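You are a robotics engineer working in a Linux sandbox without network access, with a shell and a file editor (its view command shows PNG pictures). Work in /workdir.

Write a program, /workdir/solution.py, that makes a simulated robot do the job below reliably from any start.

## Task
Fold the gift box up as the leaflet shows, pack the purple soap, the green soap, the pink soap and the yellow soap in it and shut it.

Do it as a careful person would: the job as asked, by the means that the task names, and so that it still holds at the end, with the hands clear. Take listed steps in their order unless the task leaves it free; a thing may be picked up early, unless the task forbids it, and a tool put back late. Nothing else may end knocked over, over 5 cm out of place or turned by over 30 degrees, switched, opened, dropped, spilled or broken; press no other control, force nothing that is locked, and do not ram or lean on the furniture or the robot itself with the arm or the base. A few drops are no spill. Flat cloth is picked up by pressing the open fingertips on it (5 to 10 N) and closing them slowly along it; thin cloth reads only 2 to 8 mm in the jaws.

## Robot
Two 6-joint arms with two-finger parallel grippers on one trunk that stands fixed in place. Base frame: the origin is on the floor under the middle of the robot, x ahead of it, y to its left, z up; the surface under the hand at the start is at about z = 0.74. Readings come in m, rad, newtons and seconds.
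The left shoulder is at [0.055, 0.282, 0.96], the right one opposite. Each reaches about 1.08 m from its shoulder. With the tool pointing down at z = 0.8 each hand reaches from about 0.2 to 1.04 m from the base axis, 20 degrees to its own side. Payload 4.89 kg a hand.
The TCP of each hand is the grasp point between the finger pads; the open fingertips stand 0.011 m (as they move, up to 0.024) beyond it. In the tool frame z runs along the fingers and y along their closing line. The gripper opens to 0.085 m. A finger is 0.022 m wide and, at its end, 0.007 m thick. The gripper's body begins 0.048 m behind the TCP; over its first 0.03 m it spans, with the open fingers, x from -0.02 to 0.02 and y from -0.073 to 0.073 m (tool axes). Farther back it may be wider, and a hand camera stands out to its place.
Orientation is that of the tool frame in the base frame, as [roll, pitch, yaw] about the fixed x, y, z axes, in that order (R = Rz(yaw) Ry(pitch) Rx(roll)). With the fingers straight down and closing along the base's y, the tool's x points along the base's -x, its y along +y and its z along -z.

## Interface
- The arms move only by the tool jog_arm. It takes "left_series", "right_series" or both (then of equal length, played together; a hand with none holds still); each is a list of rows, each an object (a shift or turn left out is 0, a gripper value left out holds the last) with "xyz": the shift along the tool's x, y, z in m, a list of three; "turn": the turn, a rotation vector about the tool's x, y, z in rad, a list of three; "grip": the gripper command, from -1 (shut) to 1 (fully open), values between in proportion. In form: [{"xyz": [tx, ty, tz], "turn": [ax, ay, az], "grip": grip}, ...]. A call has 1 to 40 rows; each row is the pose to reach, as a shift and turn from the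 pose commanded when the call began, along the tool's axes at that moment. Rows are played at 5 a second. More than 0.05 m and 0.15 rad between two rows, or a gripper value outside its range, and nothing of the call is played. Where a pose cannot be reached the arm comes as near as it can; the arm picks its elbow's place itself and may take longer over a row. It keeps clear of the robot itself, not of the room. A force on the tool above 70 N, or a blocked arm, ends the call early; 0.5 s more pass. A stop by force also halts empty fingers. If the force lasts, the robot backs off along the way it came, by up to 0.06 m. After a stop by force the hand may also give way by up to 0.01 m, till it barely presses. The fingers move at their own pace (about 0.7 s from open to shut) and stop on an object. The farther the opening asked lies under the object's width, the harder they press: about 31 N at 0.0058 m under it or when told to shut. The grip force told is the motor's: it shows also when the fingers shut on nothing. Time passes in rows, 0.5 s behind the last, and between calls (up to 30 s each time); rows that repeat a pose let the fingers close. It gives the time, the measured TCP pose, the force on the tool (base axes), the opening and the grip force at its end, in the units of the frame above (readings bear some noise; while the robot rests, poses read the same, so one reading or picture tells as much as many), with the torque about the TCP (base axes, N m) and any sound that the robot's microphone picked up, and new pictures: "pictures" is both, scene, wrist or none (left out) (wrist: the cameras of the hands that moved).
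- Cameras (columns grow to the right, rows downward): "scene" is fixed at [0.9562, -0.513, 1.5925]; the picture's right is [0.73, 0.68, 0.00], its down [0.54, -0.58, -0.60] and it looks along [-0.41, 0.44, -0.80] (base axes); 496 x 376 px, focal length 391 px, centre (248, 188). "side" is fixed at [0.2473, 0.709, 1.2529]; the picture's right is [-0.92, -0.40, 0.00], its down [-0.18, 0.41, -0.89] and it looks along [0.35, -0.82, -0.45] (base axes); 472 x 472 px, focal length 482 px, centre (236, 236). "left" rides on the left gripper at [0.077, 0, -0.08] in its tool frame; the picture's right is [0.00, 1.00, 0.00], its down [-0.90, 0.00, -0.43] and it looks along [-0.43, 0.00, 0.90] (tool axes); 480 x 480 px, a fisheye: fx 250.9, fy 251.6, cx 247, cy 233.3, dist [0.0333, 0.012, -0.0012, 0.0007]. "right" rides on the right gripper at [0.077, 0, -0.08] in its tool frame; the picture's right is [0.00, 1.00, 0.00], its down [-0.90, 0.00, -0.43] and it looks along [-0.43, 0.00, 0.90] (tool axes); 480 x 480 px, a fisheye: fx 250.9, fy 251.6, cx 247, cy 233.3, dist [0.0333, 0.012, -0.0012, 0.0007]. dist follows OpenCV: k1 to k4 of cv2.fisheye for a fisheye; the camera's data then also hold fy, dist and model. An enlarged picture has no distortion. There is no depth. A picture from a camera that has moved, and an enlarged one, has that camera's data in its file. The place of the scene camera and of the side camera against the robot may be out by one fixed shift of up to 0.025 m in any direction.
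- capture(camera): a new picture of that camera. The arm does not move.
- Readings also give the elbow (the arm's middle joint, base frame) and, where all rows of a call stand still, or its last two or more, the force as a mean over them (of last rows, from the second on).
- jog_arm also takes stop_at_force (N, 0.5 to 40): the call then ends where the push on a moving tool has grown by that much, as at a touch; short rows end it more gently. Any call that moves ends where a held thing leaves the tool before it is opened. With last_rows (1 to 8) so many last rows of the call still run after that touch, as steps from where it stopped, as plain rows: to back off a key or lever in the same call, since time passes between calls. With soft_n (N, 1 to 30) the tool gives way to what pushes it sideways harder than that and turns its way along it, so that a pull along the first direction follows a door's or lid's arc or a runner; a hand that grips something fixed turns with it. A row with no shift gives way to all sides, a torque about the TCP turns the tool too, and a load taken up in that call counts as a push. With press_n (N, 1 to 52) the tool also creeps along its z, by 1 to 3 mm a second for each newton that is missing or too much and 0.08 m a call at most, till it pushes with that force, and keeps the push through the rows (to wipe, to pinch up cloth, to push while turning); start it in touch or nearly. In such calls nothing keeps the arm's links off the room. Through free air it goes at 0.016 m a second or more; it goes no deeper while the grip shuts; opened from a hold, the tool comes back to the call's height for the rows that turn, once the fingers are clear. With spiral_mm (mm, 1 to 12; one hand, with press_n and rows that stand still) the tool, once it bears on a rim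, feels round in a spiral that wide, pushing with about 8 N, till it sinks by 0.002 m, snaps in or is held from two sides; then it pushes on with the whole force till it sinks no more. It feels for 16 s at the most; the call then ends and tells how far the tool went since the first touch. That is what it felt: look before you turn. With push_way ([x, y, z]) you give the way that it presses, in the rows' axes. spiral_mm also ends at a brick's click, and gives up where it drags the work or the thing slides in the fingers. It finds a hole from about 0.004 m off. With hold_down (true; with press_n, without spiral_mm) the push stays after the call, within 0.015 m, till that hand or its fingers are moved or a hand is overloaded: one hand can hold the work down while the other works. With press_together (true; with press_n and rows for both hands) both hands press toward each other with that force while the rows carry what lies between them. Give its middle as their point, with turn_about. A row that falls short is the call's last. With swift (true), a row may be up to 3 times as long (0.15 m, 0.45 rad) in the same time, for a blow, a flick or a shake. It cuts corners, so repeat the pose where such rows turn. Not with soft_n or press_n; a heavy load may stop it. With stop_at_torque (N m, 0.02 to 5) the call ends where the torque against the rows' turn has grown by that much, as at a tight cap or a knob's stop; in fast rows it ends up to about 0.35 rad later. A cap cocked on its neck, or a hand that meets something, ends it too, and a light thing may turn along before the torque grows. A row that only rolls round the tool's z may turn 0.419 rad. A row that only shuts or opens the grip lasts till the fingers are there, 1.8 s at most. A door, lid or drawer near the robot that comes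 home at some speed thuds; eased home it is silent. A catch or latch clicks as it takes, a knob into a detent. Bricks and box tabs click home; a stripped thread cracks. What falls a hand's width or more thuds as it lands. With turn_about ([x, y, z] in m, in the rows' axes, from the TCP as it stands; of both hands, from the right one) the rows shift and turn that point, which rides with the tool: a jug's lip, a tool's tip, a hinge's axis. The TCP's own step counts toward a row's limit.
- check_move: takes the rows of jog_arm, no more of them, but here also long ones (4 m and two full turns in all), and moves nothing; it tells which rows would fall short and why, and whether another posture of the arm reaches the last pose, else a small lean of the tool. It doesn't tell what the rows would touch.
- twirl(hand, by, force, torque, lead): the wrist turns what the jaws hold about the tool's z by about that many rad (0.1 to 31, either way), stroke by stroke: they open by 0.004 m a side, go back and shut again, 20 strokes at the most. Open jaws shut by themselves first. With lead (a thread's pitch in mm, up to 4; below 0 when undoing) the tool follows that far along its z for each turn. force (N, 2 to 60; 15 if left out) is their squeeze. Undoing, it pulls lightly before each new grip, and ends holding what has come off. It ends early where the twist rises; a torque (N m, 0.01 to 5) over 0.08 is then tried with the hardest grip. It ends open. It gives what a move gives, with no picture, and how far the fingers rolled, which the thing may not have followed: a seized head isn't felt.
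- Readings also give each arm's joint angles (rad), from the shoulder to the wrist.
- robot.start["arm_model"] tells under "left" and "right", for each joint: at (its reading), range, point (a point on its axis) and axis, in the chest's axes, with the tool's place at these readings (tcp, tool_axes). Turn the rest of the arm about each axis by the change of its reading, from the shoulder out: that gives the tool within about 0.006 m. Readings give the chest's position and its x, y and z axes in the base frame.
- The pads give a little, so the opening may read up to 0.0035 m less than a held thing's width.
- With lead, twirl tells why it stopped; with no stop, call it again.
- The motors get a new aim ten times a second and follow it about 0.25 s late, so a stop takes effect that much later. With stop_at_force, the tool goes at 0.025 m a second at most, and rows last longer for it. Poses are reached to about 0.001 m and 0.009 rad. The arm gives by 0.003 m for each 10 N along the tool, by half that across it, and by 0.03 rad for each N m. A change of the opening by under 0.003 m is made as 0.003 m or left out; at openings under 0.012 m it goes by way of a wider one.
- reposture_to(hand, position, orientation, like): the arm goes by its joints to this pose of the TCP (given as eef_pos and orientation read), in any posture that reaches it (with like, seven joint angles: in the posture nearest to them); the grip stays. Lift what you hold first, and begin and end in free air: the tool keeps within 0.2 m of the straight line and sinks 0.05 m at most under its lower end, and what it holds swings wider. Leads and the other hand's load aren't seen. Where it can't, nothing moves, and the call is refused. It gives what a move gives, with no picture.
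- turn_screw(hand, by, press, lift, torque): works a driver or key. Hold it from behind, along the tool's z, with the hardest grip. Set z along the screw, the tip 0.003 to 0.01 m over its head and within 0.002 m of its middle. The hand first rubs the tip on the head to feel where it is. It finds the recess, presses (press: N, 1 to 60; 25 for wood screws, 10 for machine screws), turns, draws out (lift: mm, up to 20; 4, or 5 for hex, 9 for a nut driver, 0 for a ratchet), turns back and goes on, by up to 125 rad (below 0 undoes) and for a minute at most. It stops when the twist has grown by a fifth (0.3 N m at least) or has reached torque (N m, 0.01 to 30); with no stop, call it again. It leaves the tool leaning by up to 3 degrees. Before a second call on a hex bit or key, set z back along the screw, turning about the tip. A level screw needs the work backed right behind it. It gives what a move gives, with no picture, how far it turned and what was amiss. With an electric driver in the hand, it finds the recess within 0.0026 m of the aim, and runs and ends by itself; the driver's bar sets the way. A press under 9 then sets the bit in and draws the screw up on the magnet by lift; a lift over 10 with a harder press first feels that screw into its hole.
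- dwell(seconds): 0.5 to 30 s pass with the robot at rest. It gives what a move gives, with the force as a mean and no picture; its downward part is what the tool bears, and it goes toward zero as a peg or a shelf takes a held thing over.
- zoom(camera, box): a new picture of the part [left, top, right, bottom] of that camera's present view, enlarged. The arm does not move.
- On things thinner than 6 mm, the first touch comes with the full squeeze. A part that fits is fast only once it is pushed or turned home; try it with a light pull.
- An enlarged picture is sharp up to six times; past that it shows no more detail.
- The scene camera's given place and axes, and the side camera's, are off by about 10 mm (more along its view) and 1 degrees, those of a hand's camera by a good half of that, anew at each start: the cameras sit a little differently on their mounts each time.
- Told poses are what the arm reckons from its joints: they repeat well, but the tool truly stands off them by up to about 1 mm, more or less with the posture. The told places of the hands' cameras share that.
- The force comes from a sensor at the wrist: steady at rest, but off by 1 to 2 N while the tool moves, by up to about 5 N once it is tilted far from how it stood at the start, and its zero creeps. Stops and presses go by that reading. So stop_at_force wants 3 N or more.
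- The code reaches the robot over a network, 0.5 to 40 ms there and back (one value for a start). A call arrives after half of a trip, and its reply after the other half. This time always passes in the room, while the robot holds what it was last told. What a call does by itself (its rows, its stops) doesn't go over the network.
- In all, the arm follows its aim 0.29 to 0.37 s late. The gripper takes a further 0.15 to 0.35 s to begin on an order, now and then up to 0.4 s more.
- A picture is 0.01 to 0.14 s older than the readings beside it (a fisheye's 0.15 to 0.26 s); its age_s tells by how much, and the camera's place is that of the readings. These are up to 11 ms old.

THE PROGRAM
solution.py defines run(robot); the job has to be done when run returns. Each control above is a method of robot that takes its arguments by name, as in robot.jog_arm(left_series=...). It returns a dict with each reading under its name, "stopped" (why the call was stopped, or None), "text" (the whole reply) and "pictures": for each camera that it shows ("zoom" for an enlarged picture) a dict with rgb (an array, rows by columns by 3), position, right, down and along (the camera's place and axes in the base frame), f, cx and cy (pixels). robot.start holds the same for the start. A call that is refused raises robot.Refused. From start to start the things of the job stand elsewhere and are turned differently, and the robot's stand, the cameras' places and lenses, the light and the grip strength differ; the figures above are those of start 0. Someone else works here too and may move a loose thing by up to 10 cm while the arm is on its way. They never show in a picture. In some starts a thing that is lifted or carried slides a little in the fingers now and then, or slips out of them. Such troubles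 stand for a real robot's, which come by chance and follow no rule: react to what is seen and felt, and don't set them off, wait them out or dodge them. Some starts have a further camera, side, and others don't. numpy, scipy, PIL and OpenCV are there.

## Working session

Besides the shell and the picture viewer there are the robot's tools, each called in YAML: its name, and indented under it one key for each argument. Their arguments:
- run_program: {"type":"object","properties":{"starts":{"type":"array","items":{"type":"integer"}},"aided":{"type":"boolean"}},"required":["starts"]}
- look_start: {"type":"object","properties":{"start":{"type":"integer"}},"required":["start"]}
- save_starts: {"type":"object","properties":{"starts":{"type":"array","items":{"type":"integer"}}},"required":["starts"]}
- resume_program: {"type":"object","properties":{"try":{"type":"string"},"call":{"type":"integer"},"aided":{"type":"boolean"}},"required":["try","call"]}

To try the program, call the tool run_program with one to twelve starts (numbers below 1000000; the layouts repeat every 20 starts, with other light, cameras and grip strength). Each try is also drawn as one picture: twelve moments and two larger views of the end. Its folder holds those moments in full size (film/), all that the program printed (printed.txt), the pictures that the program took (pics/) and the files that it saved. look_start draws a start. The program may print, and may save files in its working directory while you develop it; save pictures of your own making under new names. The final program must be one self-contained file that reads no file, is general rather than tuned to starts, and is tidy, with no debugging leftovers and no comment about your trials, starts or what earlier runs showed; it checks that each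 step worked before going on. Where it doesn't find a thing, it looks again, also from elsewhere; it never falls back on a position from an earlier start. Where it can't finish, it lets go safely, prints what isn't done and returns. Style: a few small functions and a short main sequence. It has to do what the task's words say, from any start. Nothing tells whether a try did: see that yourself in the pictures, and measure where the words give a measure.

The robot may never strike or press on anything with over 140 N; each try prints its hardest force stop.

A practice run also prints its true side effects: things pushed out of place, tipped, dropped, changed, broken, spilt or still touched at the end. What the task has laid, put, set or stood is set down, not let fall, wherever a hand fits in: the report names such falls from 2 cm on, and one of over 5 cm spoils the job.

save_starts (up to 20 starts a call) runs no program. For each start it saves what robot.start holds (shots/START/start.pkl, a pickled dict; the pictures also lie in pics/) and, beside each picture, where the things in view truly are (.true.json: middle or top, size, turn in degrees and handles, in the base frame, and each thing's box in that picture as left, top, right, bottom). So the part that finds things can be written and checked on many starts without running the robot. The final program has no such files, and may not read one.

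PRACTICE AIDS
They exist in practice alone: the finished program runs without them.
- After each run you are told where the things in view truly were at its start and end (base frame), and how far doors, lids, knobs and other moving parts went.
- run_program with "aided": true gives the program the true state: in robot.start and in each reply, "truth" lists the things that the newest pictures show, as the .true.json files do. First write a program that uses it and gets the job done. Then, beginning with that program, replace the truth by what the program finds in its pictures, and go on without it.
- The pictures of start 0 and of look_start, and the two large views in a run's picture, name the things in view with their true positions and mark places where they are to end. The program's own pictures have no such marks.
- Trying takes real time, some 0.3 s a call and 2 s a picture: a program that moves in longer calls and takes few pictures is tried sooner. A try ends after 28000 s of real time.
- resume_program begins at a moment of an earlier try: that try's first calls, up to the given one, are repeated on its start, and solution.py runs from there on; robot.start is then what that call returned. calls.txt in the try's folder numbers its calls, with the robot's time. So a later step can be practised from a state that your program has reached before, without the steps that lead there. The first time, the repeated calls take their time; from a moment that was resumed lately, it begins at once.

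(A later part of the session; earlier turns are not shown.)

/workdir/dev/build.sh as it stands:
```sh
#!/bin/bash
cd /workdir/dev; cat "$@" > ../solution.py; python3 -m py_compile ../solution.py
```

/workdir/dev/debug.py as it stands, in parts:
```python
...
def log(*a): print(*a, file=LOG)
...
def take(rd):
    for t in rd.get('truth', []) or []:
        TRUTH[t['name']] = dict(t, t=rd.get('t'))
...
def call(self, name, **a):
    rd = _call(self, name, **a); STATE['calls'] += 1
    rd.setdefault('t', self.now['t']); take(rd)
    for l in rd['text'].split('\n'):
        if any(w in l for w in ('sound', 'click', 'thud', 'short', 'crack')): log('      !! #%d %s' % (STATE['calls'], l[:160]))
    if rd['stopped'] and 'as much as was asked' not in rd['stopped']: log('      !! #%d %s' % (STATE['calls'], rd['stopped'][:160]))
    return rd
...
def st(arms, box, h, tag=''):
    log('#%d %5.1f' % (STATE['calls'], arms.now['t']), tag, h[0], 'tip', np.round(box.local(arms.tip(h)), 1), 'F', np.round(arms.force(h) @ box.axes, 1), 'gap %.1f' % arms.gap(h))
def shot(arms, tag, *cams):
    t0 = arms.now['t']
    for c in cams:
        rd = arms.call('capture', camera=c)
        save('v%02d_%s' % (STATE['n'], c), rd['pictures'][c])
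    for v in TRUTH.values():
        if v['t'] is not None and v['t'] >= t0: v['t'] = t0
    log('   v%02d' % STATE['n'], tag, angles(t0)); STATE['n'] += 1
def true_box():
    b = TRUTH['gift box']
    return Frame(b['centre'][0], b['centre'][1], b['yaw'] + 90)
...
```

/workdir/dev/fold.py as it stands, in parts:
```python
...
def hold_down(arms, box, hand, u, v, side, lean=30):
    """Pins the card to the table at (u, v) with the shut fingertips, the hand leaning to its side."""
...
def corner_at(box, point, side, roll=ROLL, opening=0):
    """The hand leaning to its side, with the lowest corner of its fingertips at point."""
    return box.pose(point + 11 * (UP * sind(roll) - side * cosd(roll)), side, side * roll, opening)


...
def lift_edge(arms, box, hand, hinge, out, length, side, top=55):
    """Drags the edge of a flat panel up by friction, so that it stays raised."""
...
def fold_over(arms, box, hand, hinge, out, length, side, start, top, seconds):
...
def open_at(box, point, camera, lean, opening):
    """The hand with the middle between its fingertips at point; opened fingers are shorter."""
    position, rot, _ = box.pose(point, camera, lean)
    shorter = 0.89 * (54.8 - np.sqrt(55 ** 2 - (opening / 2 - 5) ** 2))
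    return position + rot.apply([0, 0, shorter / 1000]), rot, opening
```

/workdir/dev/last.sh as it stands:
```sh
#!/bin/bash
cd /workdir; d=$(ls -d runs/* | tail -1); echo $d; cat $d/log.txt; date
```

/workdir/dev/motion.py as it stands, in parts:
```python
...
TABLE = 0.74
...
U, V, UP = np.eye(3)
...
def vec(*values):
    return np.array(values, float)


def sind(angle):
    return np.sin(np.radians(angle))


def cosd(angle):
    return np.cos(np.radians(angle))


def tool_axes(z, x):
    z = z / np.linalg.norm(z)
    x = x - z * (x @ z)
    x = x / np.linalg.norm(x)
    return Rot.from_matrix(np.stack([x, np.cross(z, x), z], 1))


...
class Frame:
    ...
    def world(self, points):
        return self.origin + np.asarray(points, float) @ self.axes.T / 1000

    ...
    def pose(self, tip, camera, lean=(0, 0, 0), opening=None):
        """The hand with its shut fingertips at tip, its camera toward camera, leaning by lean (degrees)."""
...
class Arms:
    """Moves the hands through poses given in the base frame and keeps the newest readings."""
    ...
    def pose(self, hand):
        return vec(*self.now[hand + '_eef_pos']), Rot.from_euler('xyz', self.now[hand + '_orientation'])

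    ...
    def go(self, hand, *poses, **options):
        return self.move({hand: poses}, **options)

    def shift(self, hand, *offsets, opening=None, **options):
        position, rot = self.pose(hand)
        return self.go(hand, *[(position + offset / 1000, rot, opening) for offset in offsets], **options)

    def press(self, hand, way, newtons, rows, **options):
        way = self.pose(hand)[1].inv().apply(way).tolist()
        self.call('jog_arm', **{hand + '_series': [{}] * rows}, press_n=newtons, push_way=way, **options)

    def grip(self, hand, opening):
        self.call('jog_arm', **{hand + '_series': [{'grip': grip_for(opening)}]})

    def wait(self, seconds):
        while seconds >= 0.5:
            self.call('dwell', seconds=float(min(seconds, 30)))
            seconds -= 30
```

resume_program:
  try: "024_start14"
  call: 157
  aided: true

```text
start 14: the program ran to its end; ended at 397 s after 13 calls; force stops 0; side effects: none; picture: runs/025_start14/film.png
truly, at the start (base frame, m): gift box middle [0.63, -0.003, 0.741], turned -175.0 degrees; soap middle [0.632, 0.318, 0.75], turned -167.0 degrees; gift box inside top [0.63, -0.004, 0.742], turned -175.0 degrees; soap middle [0.743, 0.394, 0.75], turned -17.0 degrees; soap middle [0.758, -0.332, 0.75], turned 34.0 degrees; soap middle [0.61, -0.435, 0.75], turned -143.0 degrees; gift box inner wall middle [0.616, 0.158, 0.741], turned to -0.0 degrees (shut 90.0, open 0.0); gift box lid flap middle [0.656, -0.308, 0.741], turned to 0.0 degrees (shut 90.0, open 0.0); gift box wall top middle [0.618, 0.131, 0.741], turned to -0.0 degrees (shut 90.0, open 0.0); gift box front wall middle [0.621, 0.102, 0.741], turned to -0.0 degrees (shut 90.0, open 0.0); gift box right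 front ear middle [0.509, 0.094, 0.741], turned to -0.0 degrees (shut 90.0, open 0.0); gift box lid middle [0.648, -0.21, 0.741], turned to 0.0 degrees (shut 90.0, open 0.0); gift box right lid wing middle [0.545, -0.222, 0.741], turned to 0.0 degrees (shut 90.0, open 0.0); gift box left front ear middle [0.732, 0.113, 0.741], turned to -0.0 degrees (shut 90.0, open 0.0); gift box left lid wing middle [0.75, -0.205, 0.741], turned to 0.0 degrees (shut 90.0, open 0.0); gift box back wall middle [0.639, -0.108, 0.741], turned to -0.0 degrees (shut 90.0, open 0.0)
truly, at the end (base frame, m): gift box middle [0.636, -0.004, 0.741], turned -174.0 degrees; soap middle [0.632, 0.318, 0.75], turned -167.0 degrees; gift box inside top [0.636, -0.005, 0.742], turned -174.0 degrees; soap middle [0.743, 0.394, 0.75], turned -17.0 degrees; soap middle [0.761, -0.334, 0.75], turned 35.0 degrees; soap middle [0.61, -0.435, 0.75], turned -143.0 degrees; gift box right front ear middle [0.571, 0.066, 0.767], turned to 89.6 degrees (shut 90.0, open 0.0); gift box wall top middle [0.627, 0.073, 0.793], turned to 92.7 degrees (shut 90.0, open 0.0); gift box inner wall middle [0.628, 0.07, 0.767], turned to 86.5 degrees (shut 90.0, open 0.0); gift box front wall middle [0.627, 0.075, 0.767], turned to 89.5 degrees (shut 90.0, open 0.0); gift box left front ear middle [0.684, 0.079, 0.767], turned to 89.6 degrees (shut 90.0, open 0.0); gift box right side middle [0.55, -0.014, 0.767], turned to 89.5 degrees (shut 90.0, open 0.0); gift box left side middle [0.722, 0.005, 0.767], turned to 89.5 degrees (shut 90.0, open 0.0); gift box right back ear middle [0.586, -0.086, 0.767], turned to 93.1 degrees (shut 90.0, open 0.0); gift box left back ear middle [0.702, -0.073, 0.767], turned to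 92.8 degrees (shut 90.0, open 0.0); gift box back wall middle [0.648, -0.109, 0.741], turned to -0.1 degrees (shut 90.0, open 0.0)
truly, parts that move: gift box inner wall turns from 90 (shut) to 0 (open) degrees: -0 at the start, -0 to 124.9 on the way, 86.5 at the end; gift box lid flap turns from 90 (shut) to 0 (open) degrees: 0 at the start, 0 to 0 on the way, 0 at the end; gift box wall top turns from 90 (shut) to 0 (open) degrees: -0 at the start, -0 to 93.8 on the way, 92.7 at the end; gift box front wall turns from 90 (shut) to 0 (open) degrees: -0 at the start, -0 to 90.3 on the way, 89.5 at the end; gift box right front ear turns from 90 (shut) to 0 (open) degrees: -0 at the start, -0 to 89.8 on the way, 89.6 at the end; gift box lid turns from 90 (shut) to 0 (open) degrees: 0 at the start, 0 to 0 on the way, 0 at the end; gift box right lid wing turns from 90 (shut) to 0 (open) degrees: 0 at the start, 0 to 0 on the way, 0 at the end; gift box left front ear turns from 90 (shut) to 0 (open) degrees: -0 at the start, -0 to 89.8 on the way, 89.6 at the end
```

```bash
cd /workdir && dev/last.sh
```

```text
runs/025_start14
   v00 begin FW=90 IW=106 LBE=93 LFE=90 LS=89 RBE=93 RFE=90 RS=89 WT=74 | [0.635, -0.005, 0.741] -174.0 t0
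#1 387.0 begin r tip [-51.1 -77.6  55. ] F [ 7.1  5.6 30.7] gap 0.0
      !! #2 heard: click, click
#2 389.1 loose l tip [ 34.4 -77.8  22.7] F [0.1 0.7 0.7] gap 13.1
#2 389.1 loose r tip [-51.4 -79.8  54. ] F [ 5.3  0.9 29.3] gap 0.0
   v01 loose BW=-2 FW=90 IW=89 LBE=93 LFE=90 LS=89 RBE=93 RFE=90 RS=89 WT=90 | [0.636, -0.005, 0.744] -174.0 t2
#4 390.7 shut l tip [ 34.7 -77.9  23.2] F [ 0.6 -2.6  1.9] gap 6.5
#4 390.7 shut r tip [-51.7 -78.2  54.1] F [ 5.5  4.5 29.1] gap 0.0
   v02 shut BW=-1 FW=90 IW=90 LBE=93 LFE=90 LS=89 RBE=93 RFE=90 RS=89 WT=90 | [0.636, -0.005, 0.742] -174.0 t0
#6 392.6 press 45 r tip [-51.8 -78.3  53.9] F [ 9.3  6.7 44.8] gap 0.0
   v03  BW=-1 FW=90 IW=90 LBE=93 LFE=90 LS=89 RBE=93 RFE=90 RS=89 WT=90 | [0.636, -0.005, 0.742] -174.0 t1
#8 394.4 loose l tip [ 34.5 -77.5  22.9] F [-0.3 -0.6  0.6] gap 13.1
#8 394.4 loose r tip [-52.  -81.   53.6] F [ 6.   0.3 43.8] gap 0.0
   v04 loose BW=-3 FW=90 IW=87 LBE=93 LFE=90 LS=90 RBE=93 RFE=90 RS=90 WT=94 | [0.636, -0.004, 0.745] -174.0 t3
   v05 top free FW=90 IW=86 LBE=93 LFE=90 LS=90 RBE=93 RFE=90 RS=90 WT=93 | [0.636, -0.004, 0.741] -174.0 t0
   v06 open FW=90 IW=86 LBE=93 LFE=90 LS=90 RBE=93 RFE=90 RS=90 WT=93 | [0.636, -0.004, 0.741] -174.0 t0
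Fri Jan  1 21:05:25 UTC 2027
```

```bash
cd /workdir
cat dev/e8.py; cat > dev/e13.py <<'EOF'

def run(robot):
    arms = Arms(robot); take(robot.start)
    front, back = 'left', 'right'
    shot(arms, 'begin', back); box = true_box()
    arms.shift(front, UP * 90)
    arms.go(back, corner_at(box, vec(60, 260, 120), V))
    hold_down(arms, box, front, 0, 160, -V, 20); st(arms, box, front, 'hold')
    shot(arms, 'held', back); box = true_box()
    for su in (1, -1):
        hinge = vec(82.5 * su, 228, 0)
        lift_edge(arms, box, back, hinge, U * su, 44.5, V)
        shot(arms, 'lifted', back)
        fold_over(arms, box, back, hinge, U * su, 44.5, V, 20, 155, 5)
        shot(arms, 'wing', back); box = true_box()
    hinge = vec(0, 283.6, 0)
    arms.go(back, corner_at(box, vec(0, 330, 110), U))
    lift_edge(arms, box, back, hinge, V, 44, U)
    shot(arms, 'lifted', back)
    fold_over(arms, box, back, hinge, V, 44, U, 20, 165, 10)
    shot(arms, 'flap', back, 'scene', 'side')
EOF
dev/build.sh motion.py debug.py fold.py e13.py; tail -2 runs/025_start14/calls.txt
```

```text
def run(robot):
    arms = Arms(robot); take(robot.start)
    front, back = 'left', 'right'
    shot(arms, 'begin', back); box = true_box()
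    for su, hold in ((-1, 120), (1, 40)):
        hinge = vec(86 * su, 25, 0)
        lift_edge(arms, box, back, hinge, U * su, 52, V)
        shot(arms, 'lifted', back); box = true_box()
        fold_over(arms, box, back, hinge, U * su, 52, V, 20, 140, hold)
        shot(arms, 'side', back)
    for su in (-1, 1):
        fold_ear(arms, box, back, su, 1, 160, 3)
        shot(arms, 'ear done', back)
    arms.go(back, box.pose(vec(0, 150, 170), V, V * 30))
    retire(arms, box, front, -V)
    arms.go(front, box.pose(vec(0, -140, 170), -V))
    shot(arms, 'swap', front); box = true_box()
    hold_down(arms, box, back, 0, 15, V); st(arms, box, back, 'hold')
    for su in (-1, 1):
        fold_ear(arms, box, front, su, -1, 160, 3)
        shot(arms, 'ear done', front)
    arms.go(front, corner_at(box, vec(0, -200, 100), U))
    shot(arms, 'ears', front, back, 'scene', 'side')
169 397.1 s jog_arm
170 397.1 s capture
```

resume_program:
  try: "025_start14"
  call: 170
  aided: true

```text
start 14: the program ran to its end; ended at 489 s after 44 calls; force stops 0; side effects: gift box lid is still touched; picture: runs/026_start14/film.png
truly, at the start (base frame, m): gift box middle [0.63, -0.003, 0.741], turned -175.0 degrees; soap middle [0.632, 0.318, 0.75], turned -167.0 degrees; gift box inside top [0.63, -0.004, 0.742], turned -175.0 degrees; soap middle [0.743, 0.394, 0.75], turned -17.0 degrees; soap middle [0.758, -0.332, 0.75], turned 34.0 degrees; soap middle [0.61, -0.435, 0.75], turned -143.0 degrees; gift box inner wall middle [0.616, 0.158, 0.741], turned to -0.0 degrees (shut 90.0, open 0.0); gift box lid flap middle [0.656, -0.308, 0.741], turned to 0.0 degrees (shut 90.0, open 0.0); gift box wall top middle [0.618, 0.131, 0.741], turned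 to -0.0 degrees (shut 90.0, open 0.0); gift box front wall middle [0.621, 0.102, 0.741], turned to -0.0 degrees (shut 90.0, open 0.0); gift box right front ear middle [0.509, 0.094, 0.741], turned to -0.0 degrees (shut 90.0, open 0.0); gift box lid middle [0.648, -0.21, 0.741], turned to 0.0 degrees (shut 90.0, open 0.0); gift box right lid wing middle [0.545, -0.222, 0.741], turned to 0.0 degrees (shut 90.0, open 0.0); gift box left front ear middle [0.732, 0.113, 0.741], turned to -0.0 degrees (shut 90.0, open 0.0); gift box left lid wing middle [0.75, -0.205, 0.741], turned to 0.0 degrees (shut 90.0, open 0.0); gift box back wall middle [0.639, -0.108, 0.741], turned to -0.0 degrees (shut 90.0, open 0.0)
truly, at the end (base frame, m): gift box middle [0.637, -0.005, 0.741], turned -173.0 degrees; soap middle [0.632, 0.318, 0.75], turned -167.0 degrees; gift box inside top [0.637, -0.006, 0.742], turned -173.0 degrees; soap middle [0.743, 0.394, 0.75], turned -17.0 degrees; soap middle [0.761, -0.334, 0.75], turned 36.0 degrees; soap middle [0.61, -0.435, 0.75], turned -143.0 degrees; gift box back wall middle [0.649, -0.11, 0.741], turned to -0.0 degrees (shut 90.0, open 0.0); gift box lid middle [0.661, -0.211, 0.741], turned to 0.1 degrees (shut 90.0, open 0.0); gift box right back ear middle [0.588, -0.087, 0.767], turned to 93.1 degrees (shut 90.0, open 0.0); gift box left back ear middle [0.704, -0.073, 0.767], turned to 92.7 degrees (shut 90.0, open 0.0); gift box right lid wing middle [0.578, -0.224, 0.761], turned to 87.3 degrees (shut 90.0, open 0.0); gift box left lid wing middle [0.744, -0.205, 0.761], turned to 88.3 degrees (shut 90.0, open 0.0); gift box lid flap middle [0.669, -0.283, 0.763], turned to 98.1 degrees (shut 90.0, open 0.0); gift box right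 side middle [0.551, -0.014, 0.767], turned to 89.5 degrees (shut 90.0, open 0.0); gift box left side middle [0.723, 0.005, 0.767], turned to 89.5 degrees (shut 90.0, open 0.0); gift box inner wall middle [0.628, 0.07, 0.767], turned to 86.6 degrees (shut 90.0, open 0.0)
truly, parts that move: gift box inner wall turns from 90 (shut) to 0 (open) degrees: -0 at the start, -0 to 106.2 on the way, 86.6 at the end; gift box lid flap turns from 90 (shut) to 0 (open) degrees: 0 at the start, 0 to 163.8 on the way, 98.1 at the end; gift box wall top turns from 90 (shut) to 0 (open) degrees: -0 at the start, -0 to 93.8 on the way, 92.6 at the end; gift box front wall turns from 90 (shut) to 0 (open) degrees: -0 at the start, -0 to 89.7 on the way, 89.5 at the end; gift box right front ear turns from 90 (shut) to 0 (open) degrees: -0 at the start, -0 to 89.6 on the way, 89.6 at the end; gift box lid turns from 90 (shut) to 0 (open) degrees: 0 at the start, 0 to 0.1 on the way, 0.1 at the end; gift box right lid wing turns from 90 (shut) to 0 (open) degrees: 0 at the start, 0 to 149.3 on the way, 87.3 at the end; gift box left front ear turns from 90 (shut) to 0 (open) degrees: -0 at the start, -0 to 89.6 on the way, 89.6 at the end
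```

```bash
cd /workdir && dev/last.sh
```

```text
runs/026_start14
   v00 begin FW=90 IW=86 LBE=93 LFE=90 LS=90 RBE=93 RFE=90 RS=90 WT=93 | [0.636, -0.004, 0.741] -174.0 t0
#6 407.9 hold l tip [ -0.5 159.9   4.7] F [ 4.7 -3.3 24.4] gap 0.0
   v01 held FW=90? IW=86 LBE=93 LFE=90? LS=90 RBE=93 RFE=90? RS=90 WT=93? | [0.636, -0.004, 0.741] -174.0 t0
#10 413.1 edge r tip [131.2 218.    4. ] F [ 4.3 -1.2  3.3] gap 0.0
#11 414.6 edge r tip [130.  218.6   4. ] F [6.5 1.7 2. ] gap 0.0
#12 418.1 arc r tip [109.7 218.3  40.2] F [4.5 0.8 3.1] gap 0.0
   v02 lifted FW=90? IW=86 LBE=93 LFE=90? LS=90 RBE=93 RFE=90? RLW=24 RS=90 WT=93 | [0.637, -0.005, 0.741] -173.0 t0
#15 423.7 over r tip [ 61.6 218.3  18.2] F [ 1.9 -0.6  2.9] gap 0.0
   v03 over FW=90? IW=86 LBE=93 LFE=90? LS=90 RBE=93 RFE=90? RLW=149 RS=90 WT=93 | [0.637, -0.005, 0.741] -173.0 t0
#17 429.3 held r tip [ 61.6 218.3  18.2] F [ 1.3 -0.3  2.9] gap 0.0
   v04 wing FW=90? IW=86 LBE=93 LFE=90? LS=90 RBE=93 RFE=90? RLW=87 RS=90 WT=93 | [0.637, -0.005, 0.741] -173.0 t0
#22 439.6 edge r tip [-131.5  218.     4.3] F [-7.6 -1.2  1.8] gap 0.0
#23 443.1 arc r tip [-111.   217.7   40.9] F [-4.1 -0.4  3. ] gap 0.0
   v05 lifted FW=90? IW=86 LBE=93 LFE=90? LLW=24 LS=90 RBE=93 RFE=90? RLW=87 RS=90 WT=93? | [0.637, -0.005, 0.741] -173.0 t0
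#26 448.8 over r tip [-61.8 217.7  18.9] F [-2.6 -0.5  2.7] gap 0.0
   v06 over FW=90? IW=86 LBE=93 LFE=90? LLW=151 LS=90 RBE=93 RFE=90? RLW=87 RS=90 WT=93 | [0.637, -0.005, 0.741] -173.0 t0
#28 454.3 held r tip [-61.8 217.6  19. ] F [-2.  -0.2  2.6] gap 0.0
   v07 wing FW=90? IW=86 LBE=93 LFE=90? LLW=88 LS=90 RBE=93 RFE=90? RLW=87 RS=90 WT=93? | [0.637, -0.005, 0.741] -173.0 t0
#34 465.5 edge r tip [ -9.9 333.3   4.2] F [-0.8  7.6  0.8] gap 0.0
#35 469.0 arc r tip [-10.1 312.9  40.9] F [-0.9  4.9  1.9] gap 0.0
   v08 lifted FW=90? IW=87 LBE=93 LFE=90? LLW=88 LS=90 flap=24 RBE=93 RFE=90? RLW=87 RS=90 WT=93 | [0.637, -0.005, 0.741] -173.0 t0
#38 475.0 over r tip [-10.4 260.6  13.6] F [-0.9  2.4  1.6] gap 0.0
   v09 over FW=90? IW=87 LBE=93 LFE=90? LLW=88 LS=90 flap=164 RBE=93 RFE=90? RLW=87 RS=90 WT=93 | [0.637, -0.005, 0.741] -173.0 t0
#40 485.6 held r tip [-10.3 260.5  13.5] F [-1.   2.1  1.4] gap 0.0
   v10 flap FW=90? IW=87 LBE=93 LFE=90? LLW=88 LS=90 flap=98 RBE=93 RFE=90? RLW=87 RS=90 WT=93 | [0.637, -0.005, 0.741] -173.0 t0
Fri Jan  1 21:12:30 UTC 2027
```

View /workdir/runs/026_start14/film.png

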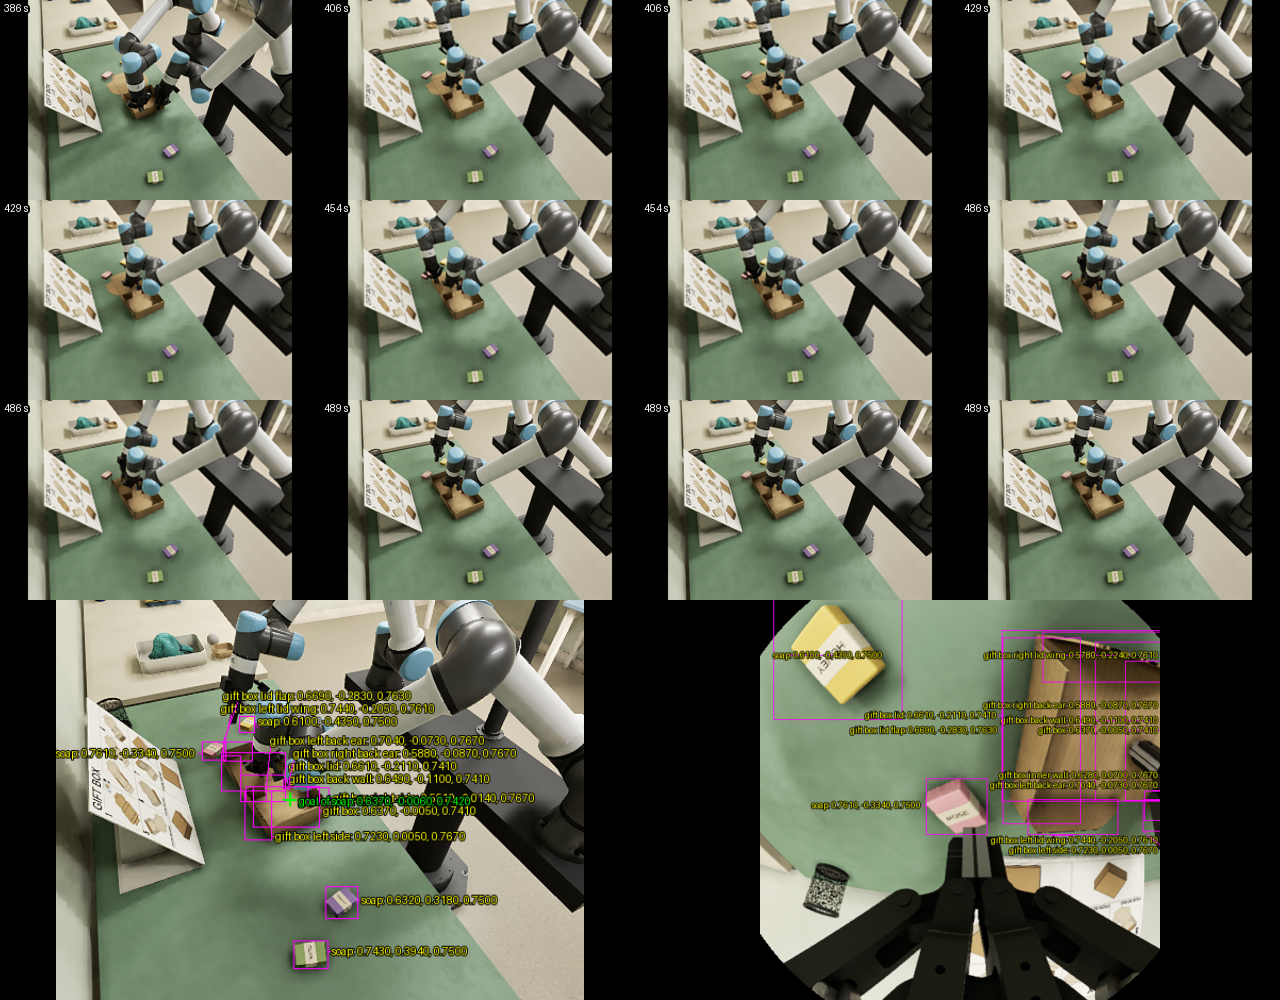

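```bash
cd /workdir
cat > dev/e14.py <<'EOF'

def turned(box, pose, point, degrees):
    turn = Rot.from_rotvec(np.cross(box.axes @ V, UP) * np.radians(degrees))
    pivot = box.world(point)
    return pivot + turn.apply(pose[0] - pivot), turn * pose[1], pose[2]


def run(robot):
    arms = Arms(robot); take(robot.start)
    front, back = 'left', 'right'
    shot(arms, 'begin', back); box = true_box()
    arms.shift(front, UP * 110)
    hold_down(arms, box, front, -20, -10, -V, 25); st(arms, box, front, 'hold')
    def wing(r, opening): return open_at(box, vec(82.5, 210, 22) + r * vec(0, sind(35), cosd(35)), V, V * 35, opening)
    arms.go(back, wing(110, 30), wing(0, 30)); arms.grip(back, 0); st(arms, box, back, 'wing')
    shot(arms, 'pinched', back)
    crease = vec(0, 79.5, 0.8)
    for a in (30, 60, 75, 89):
        stop = arms.go(back, *[turned(box, wing(0, 0), crease, b) for b in np.linspace(a - (30 if a < 70 else 14), a, 5)[1:]], step=15)
        st(arms, box, back, 'raised %d' % a); st(arms, box, front, 'raised %d' % a); shot(arms, '', front)
    shot(arms, '', 'scene')
    arms.wait(5)
    arms.go(back, *[turned(box, wing(0, 0), crease, b) for b in np.linspace(89, 42, 8)], step=20)
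    arms.grip(back, 30)
    arms.go(back, turned(box, wing(80, 30), crease, 42)); shot(arms, 'let go', front, back)
    arms.shift(front, UP * 120)
    arms.go(back, (vec(0.62, -0.42, 1.05), tool_axes(-UP, vec(-1, 0, 0)), 85))
    soaps = [('left', 0.632, 0.318, -167, 33, -29), ('left', 0.743, 0.394, -17, -33, -29), ('right', 0.761, -0.334, 36, 33, 29), ('right', 0.61, -0.435, -143, -33, 29)]
    for hand, x, y, yaw, u, v in soaps:
        x_axis = vec(cosd(yaw), sind(yaw), 0); x_axis *= -np.sign(x_axis[0])
        def above(z, opening): return vec(x, y, TABLE + (z + 20.5) / 1000), tool_axes(-UP, x_axis), opening
        high = 230 if hand == back else 120
        arms.go(hand, above(high, 70), above(60, 70), above(8, 70)); arms.grip(hand, 0); st(arms, box, hand, 'soap')
        def at(z, opening=None): return box.world(vec(u, v, z + 20.5)), box.pose(UP, U)[1], opening
        arms.go(hand, above(high, None), at(high), at(30)); st(arms, box, hand, 'over'); log(arms.call('dwell', seconds=1.0)[hand + '_contact_force'])
        arms.go(hand, at(9), step=4); st(arms, box, hand, 'down'); shot(arms, 'down', hand)
        arms.grip(hand, 48); st(arms, box, hand, 'open')
        arms.go(hand, at(high)); shot(arms, 'placed', hand); box = true_box()
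        if u < 0:
            arms.go(hand, box.pose(vec(0, -200 if hand == front else 300, high), U))
EOF
dev/build.sh motion.py debug.py fold.py e14.py; tail -2 runs/026_start14/calls.txt
```

```text
213 489.0 s capture
214 489.0 s capture
```

resume_program:
  try: "026_start14"
  call: 214
  aided: true

```text
start 14: the program ran to its end; ended at 597 s after 63 calls; force stops 0; side effects: none; picture: runs/027_start14/film.png
truly, at the start (base frame, m): gift box middle [0.63, -0.003, 0.741], turned -175.0 degrees; soap middle [0.632, 0.318, 0.75], turned -167.0 degrees; gift box inside top [0.63, -0.004, 0.742], turned -175.0 degrees; soap middle [0.743, 0.394, 0.75], turned -17.0 degrees; soap middle [0.758, -0.332, 0.75], turned 34.0 degrees; soap middle [0.61, -0.435, 0.75], turned -143.0 degrees; gift box inner wall middle [0.616, 0.158, 0.741], turned to -0.0 degrees (shut 90.0, open 0.0); gift box lid flap middle [0.656, -0.308, 0.741], turned to 0.0 degrees (shut 90.0, open 0.0); gift box wall top middle [0.618, 0.131, 0.741], turned to -0.0 degrees (shut 90.0, open 0.0); gift box front wall middle [0.621, 0.102, 0.741], turned to -0.0 degrees (shut 90.0, open 0.0); gift box right front ear middle [0.509, 0.094, 0.741], turned to -0.0 degrees (shut 90.0, open 0.0); gift box lid middle [0.648, -0.21, 0.741], turned to 0.0 degrees (shut 90.0, open 0.0); gift box right lid wing middle [0.545, -0.222, 0.741], turned to 0.0 degrees (shut 90.0, open 0.0); gift box left front ear middle [0.732, 0.113, 0.741], turned to -0.0 degrees (shut 90.0, open 0.0); gift box left lid wing middle [0.75, -0.205, 0.741], turned to 0.0 degrees (shut 90.0, open 0.0); gift box back wall middle [0.639, -0.108, 0.741], turned to -0.0 degrees (shut 90.0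, open 0.0)
truly, at the end (base frame, m): gift box middle [0.637, -0.001, 0.741], turned -173.0 degrees; soap middle [0.6, 0.026, 0.752], turned -172.0 degrees; gift box inside top [0.637, -0.002, 0.742], turned -173.0 degrees; soap middle [0.664, 0.032, 0.752], turned 8.0 degrees; soap middle [0.608, -0.034, 0.752], turned 7.0 degrees; soap middle [0.673, -0.026, 0.752], turned -173.0 degrees; gift box wall top middle [0.627, 0.076, 0.793], turned to 92.6 degrees (shut 90.0, open 0.0); gift box lid flap middle [0.669, -0.253, 0.842], turned to 98.1 degrees (shut 90.0, open 0.0); gift box front wall middle [0.627, 0.078, 0.767], turned to 89.5 degrees (shut 90.0, open 0.0); gift box inner wall middle [0.627, 0.073, 0.767], turned to 86.6 degrees (shut 90.0, open 0.0); gift box left front ear middle [0.684, 0.083, 0.767], turned to 89.6 degrees (shut 90.0, open 0.0); gift box right front ear middle [0.57, 0.069, 0.767], turned to 89.6 degrees (shut 90.0, open 0.0); gift box lid middle [0.661, -0.196, 0.794], turned to -1.9 degrees (shut 90.0, open 0.0); gift box right lid wing middle [0.578, -0.201, 0.814], turned to 87.3 degrees (shut 90.0, open 0.0); gift box left lid wing middle [0.743, -0.181, 0.814], turned to 88.2 degrees (shut 90.0, open 0.0); gift box left side middle [0.722, 0.01, 0.767], turned to 89.5 degrees (shut 90.0, open 0.0)
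truly, parts that move: gift box inner wall turns from 90 (shut) to 0 (open) degrees: -0 at the start, -0 to 86.6 on the way, 86.6 at the end; gift box lid flap turns from 90 (shut) to 0 (open) degrees: 0 at the start, 0 to 163.8 on the way, 98.1 at the end; gift box wall top turns from 90 (shut) to 0 (open) degrees: -0 at the start, -0 to 92.7 on the way, 92.6 at the end; gift box front wall turns from 90 (shut) to 0 (open) degrees: -0 at the start, -0 to 89.5 on the way, 89.5 at the end; gift box right front ear turns from 90 (shut) to 0 (open) degrees: -0 at the start, -0 to 89.6 on the way, 89.6 at the end; gift box lid turns from 90 (shut) to 0 (open) degrees: 0 at the start, -1.9 to 1.4 on the way, -1.9 at the end; gift box right lid wing turns from 90 (shut) to 0 (open) degrees: 0 at the start, 0 to 149.3 on the way, 87.3 at the end; gift box left front ear turns from 90 (shut) to 0 (open) degrees: -0 at the start, -0 to 89.6 on the way, 89.6 at the end
```

```bash
cd /workdir && dev/last.sh
```

```text
runs/027_start14
   v00 begin IW=87 LBE=93 LLW=88 LS=90 flap=98 RBE=93 RLW=87 RS=90 WT=93 | [0.637, -0.005, 0.741] -173.0 t0
#5 495.9 hold l tip [-21.1 -10.2   5.5] F [ 5.5 -1.7 24.1] gap 0.0
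#7 501.0 wing r tip [ 83.2 210.2  21.1] F [ 0.8 -0.5  2.7] gap 2.1
   v01 pinched FW=90 IW=87 LBE=93 LFE=90 LLW=88? LS=90 flap=98 RBE=93 RFE=90 RLW=90 RS=90 WT=93 | [0.637, -0.004, 0.741] -173.0 t0
#9 503.4 raised 30 r tip [ 82.5 182.8  84.2] F [0.8 4.9 0.4] gap 2.1
#9 503.4 raised 30 l tip [-21.6 -10.2   5.5] F [ 3.7 -1.3 23.6] gap 0.0
   v02  FW=90 IW=87 LBE=93 LFE=90 LLW=88? LS=90 lid=1 flap=98 RBE=93? RFE=90 RLW=90 RS=90 WT=93 | [0.637, -0.004, 0.741] -173.0 t0
#11 505.7 raised 60 r tip [ 82.8 126.6 126.2] F [-0.7  4.6  1.1] gap 2.1
#11 505.7 raised 60 l tip [-21.7 -10.1   5.5] F [ 2.5 -1.8 25.3] gap 0.0
   v03  FW=90 IW=87 LBE=93 LFE=90 LLW=88? LS=90 lid=-1 flap=98 RBE=93? RFE=90? RLW=89 RS=90 WT=93 | [0.637, -0.004, 0.741] -173.0 t0
#13 507.2 raised 75 r tip [ 82.4  92.4 134.7] F [0.6 4.7 4.5] gap 2.1
#13 507.2 raised 75 l tip [-21.7 -10.1   5.5] F [ 2.7 -1.8 25.5] gap 0.0
   v04  BW=76 FW=90 IW=87 LBE=93 LFE=90 LLW=88? LS=90 flap=98 RBE=93? RFE=90? RLW=90 RS=90? WT=93 | [0.637, -0.004, 0.741] -173.0 t0
      !! #15 right hand out of reach, approached as far as the arm can: row 4 (row 4: the arm would meet the other arm; short by 0.01 m and 0.07 rad)
#15 508.8 raised 89 r tip [ 82.2  70.1 134.9] F [3.2 3.6 5.7] gap 2.1
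#15 508.8 raised 89 l tip [-21.7 -10.    5.5] F [ 1.7  2.4 25.9] gap 0.0
   v05  BW=84 FW=90 IW=87 LBE=93 LFE=90 LLW=88? LS=90 lid=1 flap=98 RBE=93? RFE=90? RLW=90 RS=90? WT=93 | [0.637, -0.004, 0.741] -173.0 t0
   v06  BW=84 FW=90 IW=87 LBE=93 LFE=90 LLW=88? LS=90 lid=1 flap=98 RBE=93? RFE=90? RLW=90 RS=90? WT=93 | [0.637, -0.004, 0.741] -173.0 t0
      !! #19 right hand out of reach, approached as far as the arm can: row 1 (row 1: the arm would meet the other arm; short by 0.011 m and 0.07 rad)
   v07 let go BW=25 FW=90 IW=87 LBE=93 LFE=90 LLW=88? LS=90 lid=1? flap=98 RBE=93 RFE=90 RLW=87 RS=90 WT=93 | [0.637, -0.004, 0.741] -173.0 t0
#27 531.1 soap l tip [ -33.7 -321.6    5.4] F [-0.1  0.4  0.2] gap 42.0
#28 534.6 over l tip [ 31.8 -28.7  25.8] F [-0.4  0.2 -0.3] gap 42.0
[0.3, 0.3, -0.3]
#30 538.1 down l tip [ 32.9 -29.    7.1] F [ 0.1 -0.9  5.1] gap 42.0
   v08 down BW=25 FW=90 IW=87 LBE=93 LFE=90? LLW=88? LS=90 lid=-2 flap=98? RBE=93 RFE=90 RLW=87 RS=90 WT=93 | [0.637, -0.004, 0.741] -173.0 t0
#32 539.9 open l tip [ 33.  -29.    7.1] F [-0.6 -0.4  0.4] gap 48.1
   v09 placed BW=25 FW=90 IW=87 LBE=93 LFE=90? LLW=88? LS=90 lid=-2? flap=98? RBE=93 RFE=90 RLW=87 RS=90 WT=93 | [0.637, -0.002, 0.741] -173.0 t0
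#36 547.2 soap l tip [-154.8 -378.9    3.7] F [-0.6 -0.1  0.8] gap 42.0
#37 551.1 over l tip [-32.8 -28.7  25.8] F [-0.7  0.3 -0.1] gap 42.0
[0.5, 0.0, 0.0]
#39 554.5 down l tip [-33.6 -30.    7.4] F [ 0.2 -0.   3.8] gap 42.0
   v10 down BW=25 FW=90 IW=87 LBE=93 LFE=90? LLW=88? LS=90 lid=-2 flap=98? RBE=93 RFE=90 RLW=87? RS=90 WT=93 | [0.637, -0.002, 0.741] -173.0 t0
#41 556.3 open l tip [-33.6 -30.2   7.3] F [-0.4 -0.1  0.4] gap 48.1
   v11 placed BW=25 FW=90 IW=87 LBE=93 LFE=90? LLW=88 LS=90 lid=-2? flap=98? RBE=93 RFE=90 RLW=87? RS=90 WT=93 | [0.637, -0.001, 0.741] -173.0 t0
#46 564.7 soap r tip [-83.2 346.8   5. ] F [-0.8  0.2  0.3] gap 42.0
#47 569.4 over r tip [33.4 28.5 27.5] F [-0.4 -0.1 -0.6] gap 42.0
[0.4, -0.2, -0.5]
#49 572.8 down r tip [32.9 29.2  6.7] F [ 0.1 -0.3  2.2] gap 42.0
   v12 down BW=25 FW=90 IW=87 LBE=93 LFE=90? LLW=88? LS=90 lid=-2 flap=98? RBE=93 RFE=90 RLW=87? RS=90 WT=93 | [0.637, -0.001, 0.741] -173.0 t0
#51 574.1 open r tip [33.3 29.3  5.7] F [-0.7  0.3  0.3] gap 48.1
   v13 placed BW=25 FW=90 IW=87 LBE=93 LFE=90? LLW=88? LS=90 lid=-2 flap=98? RBE=93 RFE=90 RLW=87 RS=90 WT=93 | [0.637, -0.001, 0.741] -173.0 t0
#55 582.5 soap r tip [ 79.5 428.2   5.1] F [-0.4  0.2  0.1] gap 42.0
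#56 587.6 over r tip [-32.   28.5  26.2] F [-0.3  0.1 -0.5] gap 42.0
[0.4, -0.1, -0.2]
#58 591.0 down r tip [-32.7  29.    7.3] F [-0.1  1.1  4.3] gap 42.0
   v14 down BW=25 FW=90 IW=87 LBE=93 LFE=90? LLW=88 LS=90 lid=-2 flap=98? RBE=93 RFE=90 RLW=87? RS=90 WT=93 | [0.637, -0.001, 0.741] -173.0 t0
#60 592.8 open r tip [-32.7  29.    7.3] F [-0.5  0.5  0.5] gap 48.1
   v15 placed BW=25 FW=90 IW=87 LBE=93 LFE=90? LLW=88 LS=90 lid=-2 flap=98? RBE=93 RFE=90 RLW=87? RS=90 WT=93 | [0.637, -0.001, 0.741] -173.0 t0
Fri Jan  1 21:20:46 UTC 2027
```

```bash
cd /workdir
cat > dev/e15.py <<'EOF'

def run(robot):
    arms = Arms(robot); take(robot.start)
    front, back = 'left', 'right'
    shot(arms, 'begin', back); box = true_box()
    def stop_at(v, z): return box.pose(vec(0, v, z), -V, -V * 20, 0)
    arms.go(front, stop_at(-100, 90), stop_at(-100, 14), stop_at(-91.5, 14))
    def behind(wall, lid, lean, r=118):
        a = wall + lid
        hinge = vec(0, 79.5 + 52.2 * cosd(wall), 0.8 + 52.2 * sind(wall))
        normal = vec(0, sind(a), -cosd(a))
        reach = 0.8 + 11 * abs(normal @ vec(0, cosd(lean), -sind(lean)))
        return box.pose(hinge + r * vec(0, cosd(a), sind(a)) + reach * normal, V, V * lean, 0)
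    arms.go(back, box.pose(vec(0, 330, 200), V, V * 30, 0), box.pose(vec(0, 320, 30), V, V * 40, 0), behind(14, 0, 40))
    st(arms, box, back, 'under'); shot(arms, '', 'scene', front)
    for stage in (((30, 0, 45), (45, 0, 45), (60, 0, 45)), ((75, 0, 45), (90, 0, 45)), ((90, 15, 45), (90, 30, 40)), ((90, 45, 35), (90, 60, 30)), ((90, 68, 25),), ((90, 75, 20),), ((90, 82, 20),), ((90, 90, 20),)):
        stop = arms.go(back, *[behind(*s) for s in stage], step=12)
        st(arms, box, back, 'close %s' % (stage[-1],)); st(arms, box, front, ''); shot(arms, '', 'scene', front)
    arms.press(back, -UP, 15, 6); st(arms, box, back, 'press'); shot(arms, '', 'scene', 'side')
    arms.shift(back, UP * 20, step=4); shot(arms, '20', 'scene', 'side')
    arms.shift(back, UP * 100, step=10); shot(arms, 'free', 'scene', 'side', back)
    arms.wait(10); shot(arms, 'later', 'scene', 'side', back)
EOF
dev/build.sh motion.py debug.py fold.py e15.py; tail -2 runs/027_start14/calls.txt
```

```text
276 594.7 s capture
277 596.8 s jog_arm
```

resume_program:
  try: "027_start14"
  call: 277
  aided: true

```text
start 14: the program ran to its end; ended at 639 s after 43 calls; force stops 0; side effects: none; picture: runs/028_start14/film.png
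truly, at the start (base frame, m): gift box middle [0.63, -0.003, 0.741], turned -175.0 degrees; soap middle [0.632, 0.318, 0.75], turned -167.0 degrees; gift box inside top [0.63, -0.004, 0.742], turned -175.0 degrees; soap middle [0.743, 0.394, 0.75], turned -17.0 degrees; soap middle [0.758, -0.332, 0.75], turned 34.0 degrees; soap middle [0.61, -0.435, 0.75], turned -143.0 degrees; gift box inner wall middle [0.616, 0.158, 0.741], turned to -0.0 degrees (shut 90.0, open 0.0); gift box lid flap middle [0.656, -0.308, 0.741], turned to 0.0 degrees (shut 90.0, open 0.0); gift box wall top middle [0.618, 0.131, 0.741], turned to -0.0 degrees (shut 90.0, open 0.0); gift box front wall middle [0.621, 0.102, 0.741], turned to -0.0 degrees (shut 90.0, open 0.0); gift box right front ear middle [0.509, 0.094, 0.741], turned to -0.0 degrees (shut 90.0, open 0.0); gift box lid middle [0.648, -0.21, 0.741], turned to 0.0 degrees (shut 90.0, open 0.0); gift box right lid wing middle [0.545, -0.222, 0.741], turned to 0.0 degrees (shut 90.0, open 0.0); gift box left front ear middle [0.732, 0.113, 0.741], turned to -0.0 degrees (shut 90.0, open 0.0); gift box left lid wing middle [0.75, -0.205, 0.741], turned to 0.0 degrees (shut 90.0, open 0.0); gift box back wall middle [0.639, -0.108, 0.741], turned to -0.0 degrees (shut 90.0, open 0.0)
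truly, at the end (base frame, m): gift box middle [0.637, -0.002, 0.741], turned -173.0 degrees; soap middle [0.6, 0.025, 0.752], turned -173.0 degrees; gift box inside top [0.637, -0.004, 0.742], turned -173.0 degrees; soap middle [0.664, 0.031, 0.752], turned 7.0 degrees; soap middle [0.608, -0.034, 0.752], turned 7.0 degrees; soap middle [0.673, -0.025, 0.752], turned -173.0 degrees; gift box front wall middle [0.627, 0.077, 0.767], turned to 89.5 degrees (shut 90.0, open 0.0); gift box wall top middle [0.627, 0.075, 0.793], turned to 92.6 degrees (shut 90.0, open 0.0); gift box lid flap middle [0.631, 0.041, 0.869], turned to 97.8 degrees (shut 90.0, open 0.0); gift box lid middle [0.64, -0.028, 0.84], turned to 57.9 degrees (shut 90.0, open 0.0); gift box left side middle [0.723, 0.009, 0.767], turned to 89.5 degrees (shut 90.0, open 0.0); gift box right side middle [0.551, -0.013, 0.767], turned to 89.5 degrees (shut 90.0, open 0.0); gift box left lid wing middle [0.721, -0.002, 0.827], turned to 88.2 degrees (shut 90.0, open 0.0); gift box right lid wing middle [0.556, -0.024, 0.827], turned to 87.5 degrees (shut 90.0, open 0.0); gift box back wall middle [0.647, -0.084, 0.767], turned to 83.3 degrees (shut 90.0, open 0.0); gift box left back ear middle [0.705, -0.072, 0.767], turned to 89.2 degrees (shut 90.0, open 0.0)
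truly, parts that move: gift box inner wall turns from 90 (shut) to 0 (open) degrees: -0 at the start, -0 to 86.6 on the way, 86.6 at the end; gift box lid flap turns from 90 (shut) to 0 (open) degrees: 0 at the start, 0 to 98.1 on the way, 97.8 at the end; gift box wall top turns from 90 (shut) to 0 (open) degrees: -0 at the start, -0 to 92.6 on the way, 92.6 at the end; gift box front wall turns from 90 (shut) to 0 (open) degrees: -0 at the start, -0 to 89.5 on the way, 89.5 at the end; gift box right front ear turns from 90 (shut) to 0 (open) degrees: -0 at the start, -0 to 89.6 on the way, 89.6 at the end; gift box lid turns from 90 (shut) to 0 (open) degrees: 0 at the start, -1.9 to 92 on the way, 57.9 at the end; gift box right lid wing turns from 90 (shut) to 0 (open) degrees: 0 at the start, 0 to 90.3 on the way, 87.5 at the end; gift box left front ear turns from 90 (shut) to 0 (open) degrees: -0 at the start, -0 to 89.6 on the way, 89.6 at the end
```

```bash
cd /workdir && dev/last.sh
```

```text
runs/028_start14
   v00 begin FW=90 IW=87 LBE=93 LFE=90 LLW=88 LS=90 lid=-2 flap=98 RFE=90 RLW=87 RS=90 WT=93 | [0.637, -0.002, 0.741] -173.0 t0
#3 607.1 under r tip [ -0.2 246.1  32.3] F [-0.2 -0.9  2.2] gap 0.0
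   v01  FW=90 IW=87 LBE=93? LFE=90 LLW=88 LS=90 lid=-2 flap=98 RBE=93? RFE=90 RLW=87 RS=90? WT=93 | [0.637, -0.002, 0.741] -173.0 t0
#6 610.3 close (60, 0, 45) r tip [ -1.  175.1 142.9] F [ 0.1 -1.1  2. ] gap 0.0
#6 610.3  l tip [ -0.3 -92.   13.7] F [-0.3  0.   0.9] gap 0.0
   v02  FW=90 IW=87 LBE=93? LFE=90 LLW=88 LS=90 lid=2 flap=98 RBE=93? RFE=90 RLW=87 RS=90? WT=93 | [0.637, -0.002, 0.741] -173.0 t0
#9 612.6 close (90, 0, 45) r tip [ -0.1  88.1 171.3] F [-0.6 -0.7  2.4] gap 0.0
#9 612.6  l tip [ -0.3 -92.   13.7] F [-0.1 -0.3  0.7] gap 0.0
   v03  FW=90 IW=87 LBE=93? LFE=90 LLW=88 LS=90 lid=6 flap=98 RBE=93? RFE=90 RLW=87 RS=90? WT=93 | [0.637, -0.002, 0.741] -173.0 t0
#12 614.6 close (90, 30, 40) r tip [  0.  25. 157.] F [-0.5 -0.5  2.7] gap 0.0
#12 614.6  l tip [ -0.3 -92.2  13.6] F [-0.1 -0.1  0.8] gap 0.0
   v04  FW=90 IW=87 LBE=93? LFE=90 LLW=88 LS=90 lid=29 flap=98 RBE=93? RFE=90 RLW=87 RS=90? WT=93 | [0.637, -0.002, 0.741] -173.0 t0
#15 616.6 close (90, 60, 30) r tip [ -0.1 -22.1 113.1] F [-0.4 -0.7  2.6] gap 0.0
#15 616.6  l tip [ -0.3 -92.1  13.7] F [-0.2 -0.2  0.8] gap 0.0
   v05  FW=90 IW=87 LBE=93? LFE=90 LLW=88 LS=90 lid=60 flap=98 RBE=93? RFE=90 RLW=88 RS=90? WT=93 | [0.637, -0.002, 0.741] -173.0 t0
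#18 617.8 close (90, 68, 25) r tip [  0.5 -29.6  97.6] F [-0.8 -0.2  2.1] gap 0.0
#18 617.8  l tip [ -0.3 -92.   13.6] F [-0.2 -0.1  0.7] gap 0.0
   v06  FW=90 IW=87 LBE=93? LFE=90 LLW=88 LS=90? lid=68 flap=98 RBE=93? RFE=90 RLW=88 RS=90 WT=93 | [0.637, -0.002, 0.741] -173.0 t0
#21 618.9 close (90, 75, 20) r tip [ -0.6 -33.6  86.1] F [-0.5 -0.2  1.9] gap 0.0
#21 618.9  l tip [ -0.3 -92.   13.7] F [-0.3 -0.1  0.8] gap 0.0
   v07  FW=90 IW=87 LBE=93? LFE=90 LLW=88 LS=90 lid=74 flap=98 RBE=93? RFE=90 RLW=88 RS=90? WT=93 | [0.637, -0.002, 0.741] -173.0 t0
#24 620.1 close (90, 82, 20) r tip [  0.2 -37.7  72.1] F [-0.5 -0.8  1.4] gap 0.0
#24 620.1  l tip [ -0.3 -92.   13.7] F [0.  0.1 0.7] gap 0.0
   v08  FW=90 IW=87 LBE=93? LFE=90 LLW=88 LS=90? lid=82 flap=98 RBE=93? RFE=90 RLW=88 RS=90 WT=93 | [0.637, -0.002, 0.741] -173.0 t0
#27 621.3 close (90, 90, 20) r tip [ -0.3 -38.6  57.2] F [-0.4  0.   2. ] gap 0.0
#27 621.3  l tip [ -0.3 -92.   13.7] F [-0.  -0.2  0.8] gap 0.0
   v09  FW=90 IW=87 LBE=93? LFE=90 LLW=88 LS=90 lid=90 flap=98 RBE=93? RFE=90 RLW=88 RS=90? WT=93 | [0.637, -0.002, 0.741] -173.0 t0
#30 623.2 press r tip [ -0.4 -38.5  52.7] F [ 2.4 -0.2 14.3] gap 0.0
   v10  FW=90 IW=87 LBE=93? LFE=90 LLW=88 LS=90 lid=92 flap=98 RBE=93? RFE=90 RLW=88 RS=90? WT=93 | [0.637, -0.002, 0.741] -173.0 t0
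   v11 20 FW=90 IW=87 LBE=93? LFE=90 LLW=88 LS=90 lid=85 flap=98 RBE=93? RFE=90 RLW=88 RS=90? WT=93 | [0.637, -0.002, 0.741] -173.0 t0
   v12 free BW=83 FW=90 IW=87 LBE=89 LFE=90 LLW=88 LS=90 lid=58 flap=98 RBE=93? RFE=90 RLW=88 RS=90 WT=93 | [0.637, -0.002, 0.741] -173.0 t0
   v13 later BW=83 FW=90 IW=87? LBE=89 LFE=90? LLW=88 LS=90 lid=58 flap=98 RBE=93? RFE=90? RLW=88 RS=90 WT=93 | [0.637, -0.002, 0.741] -173.0 t0
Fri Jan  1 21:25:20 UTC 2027
```

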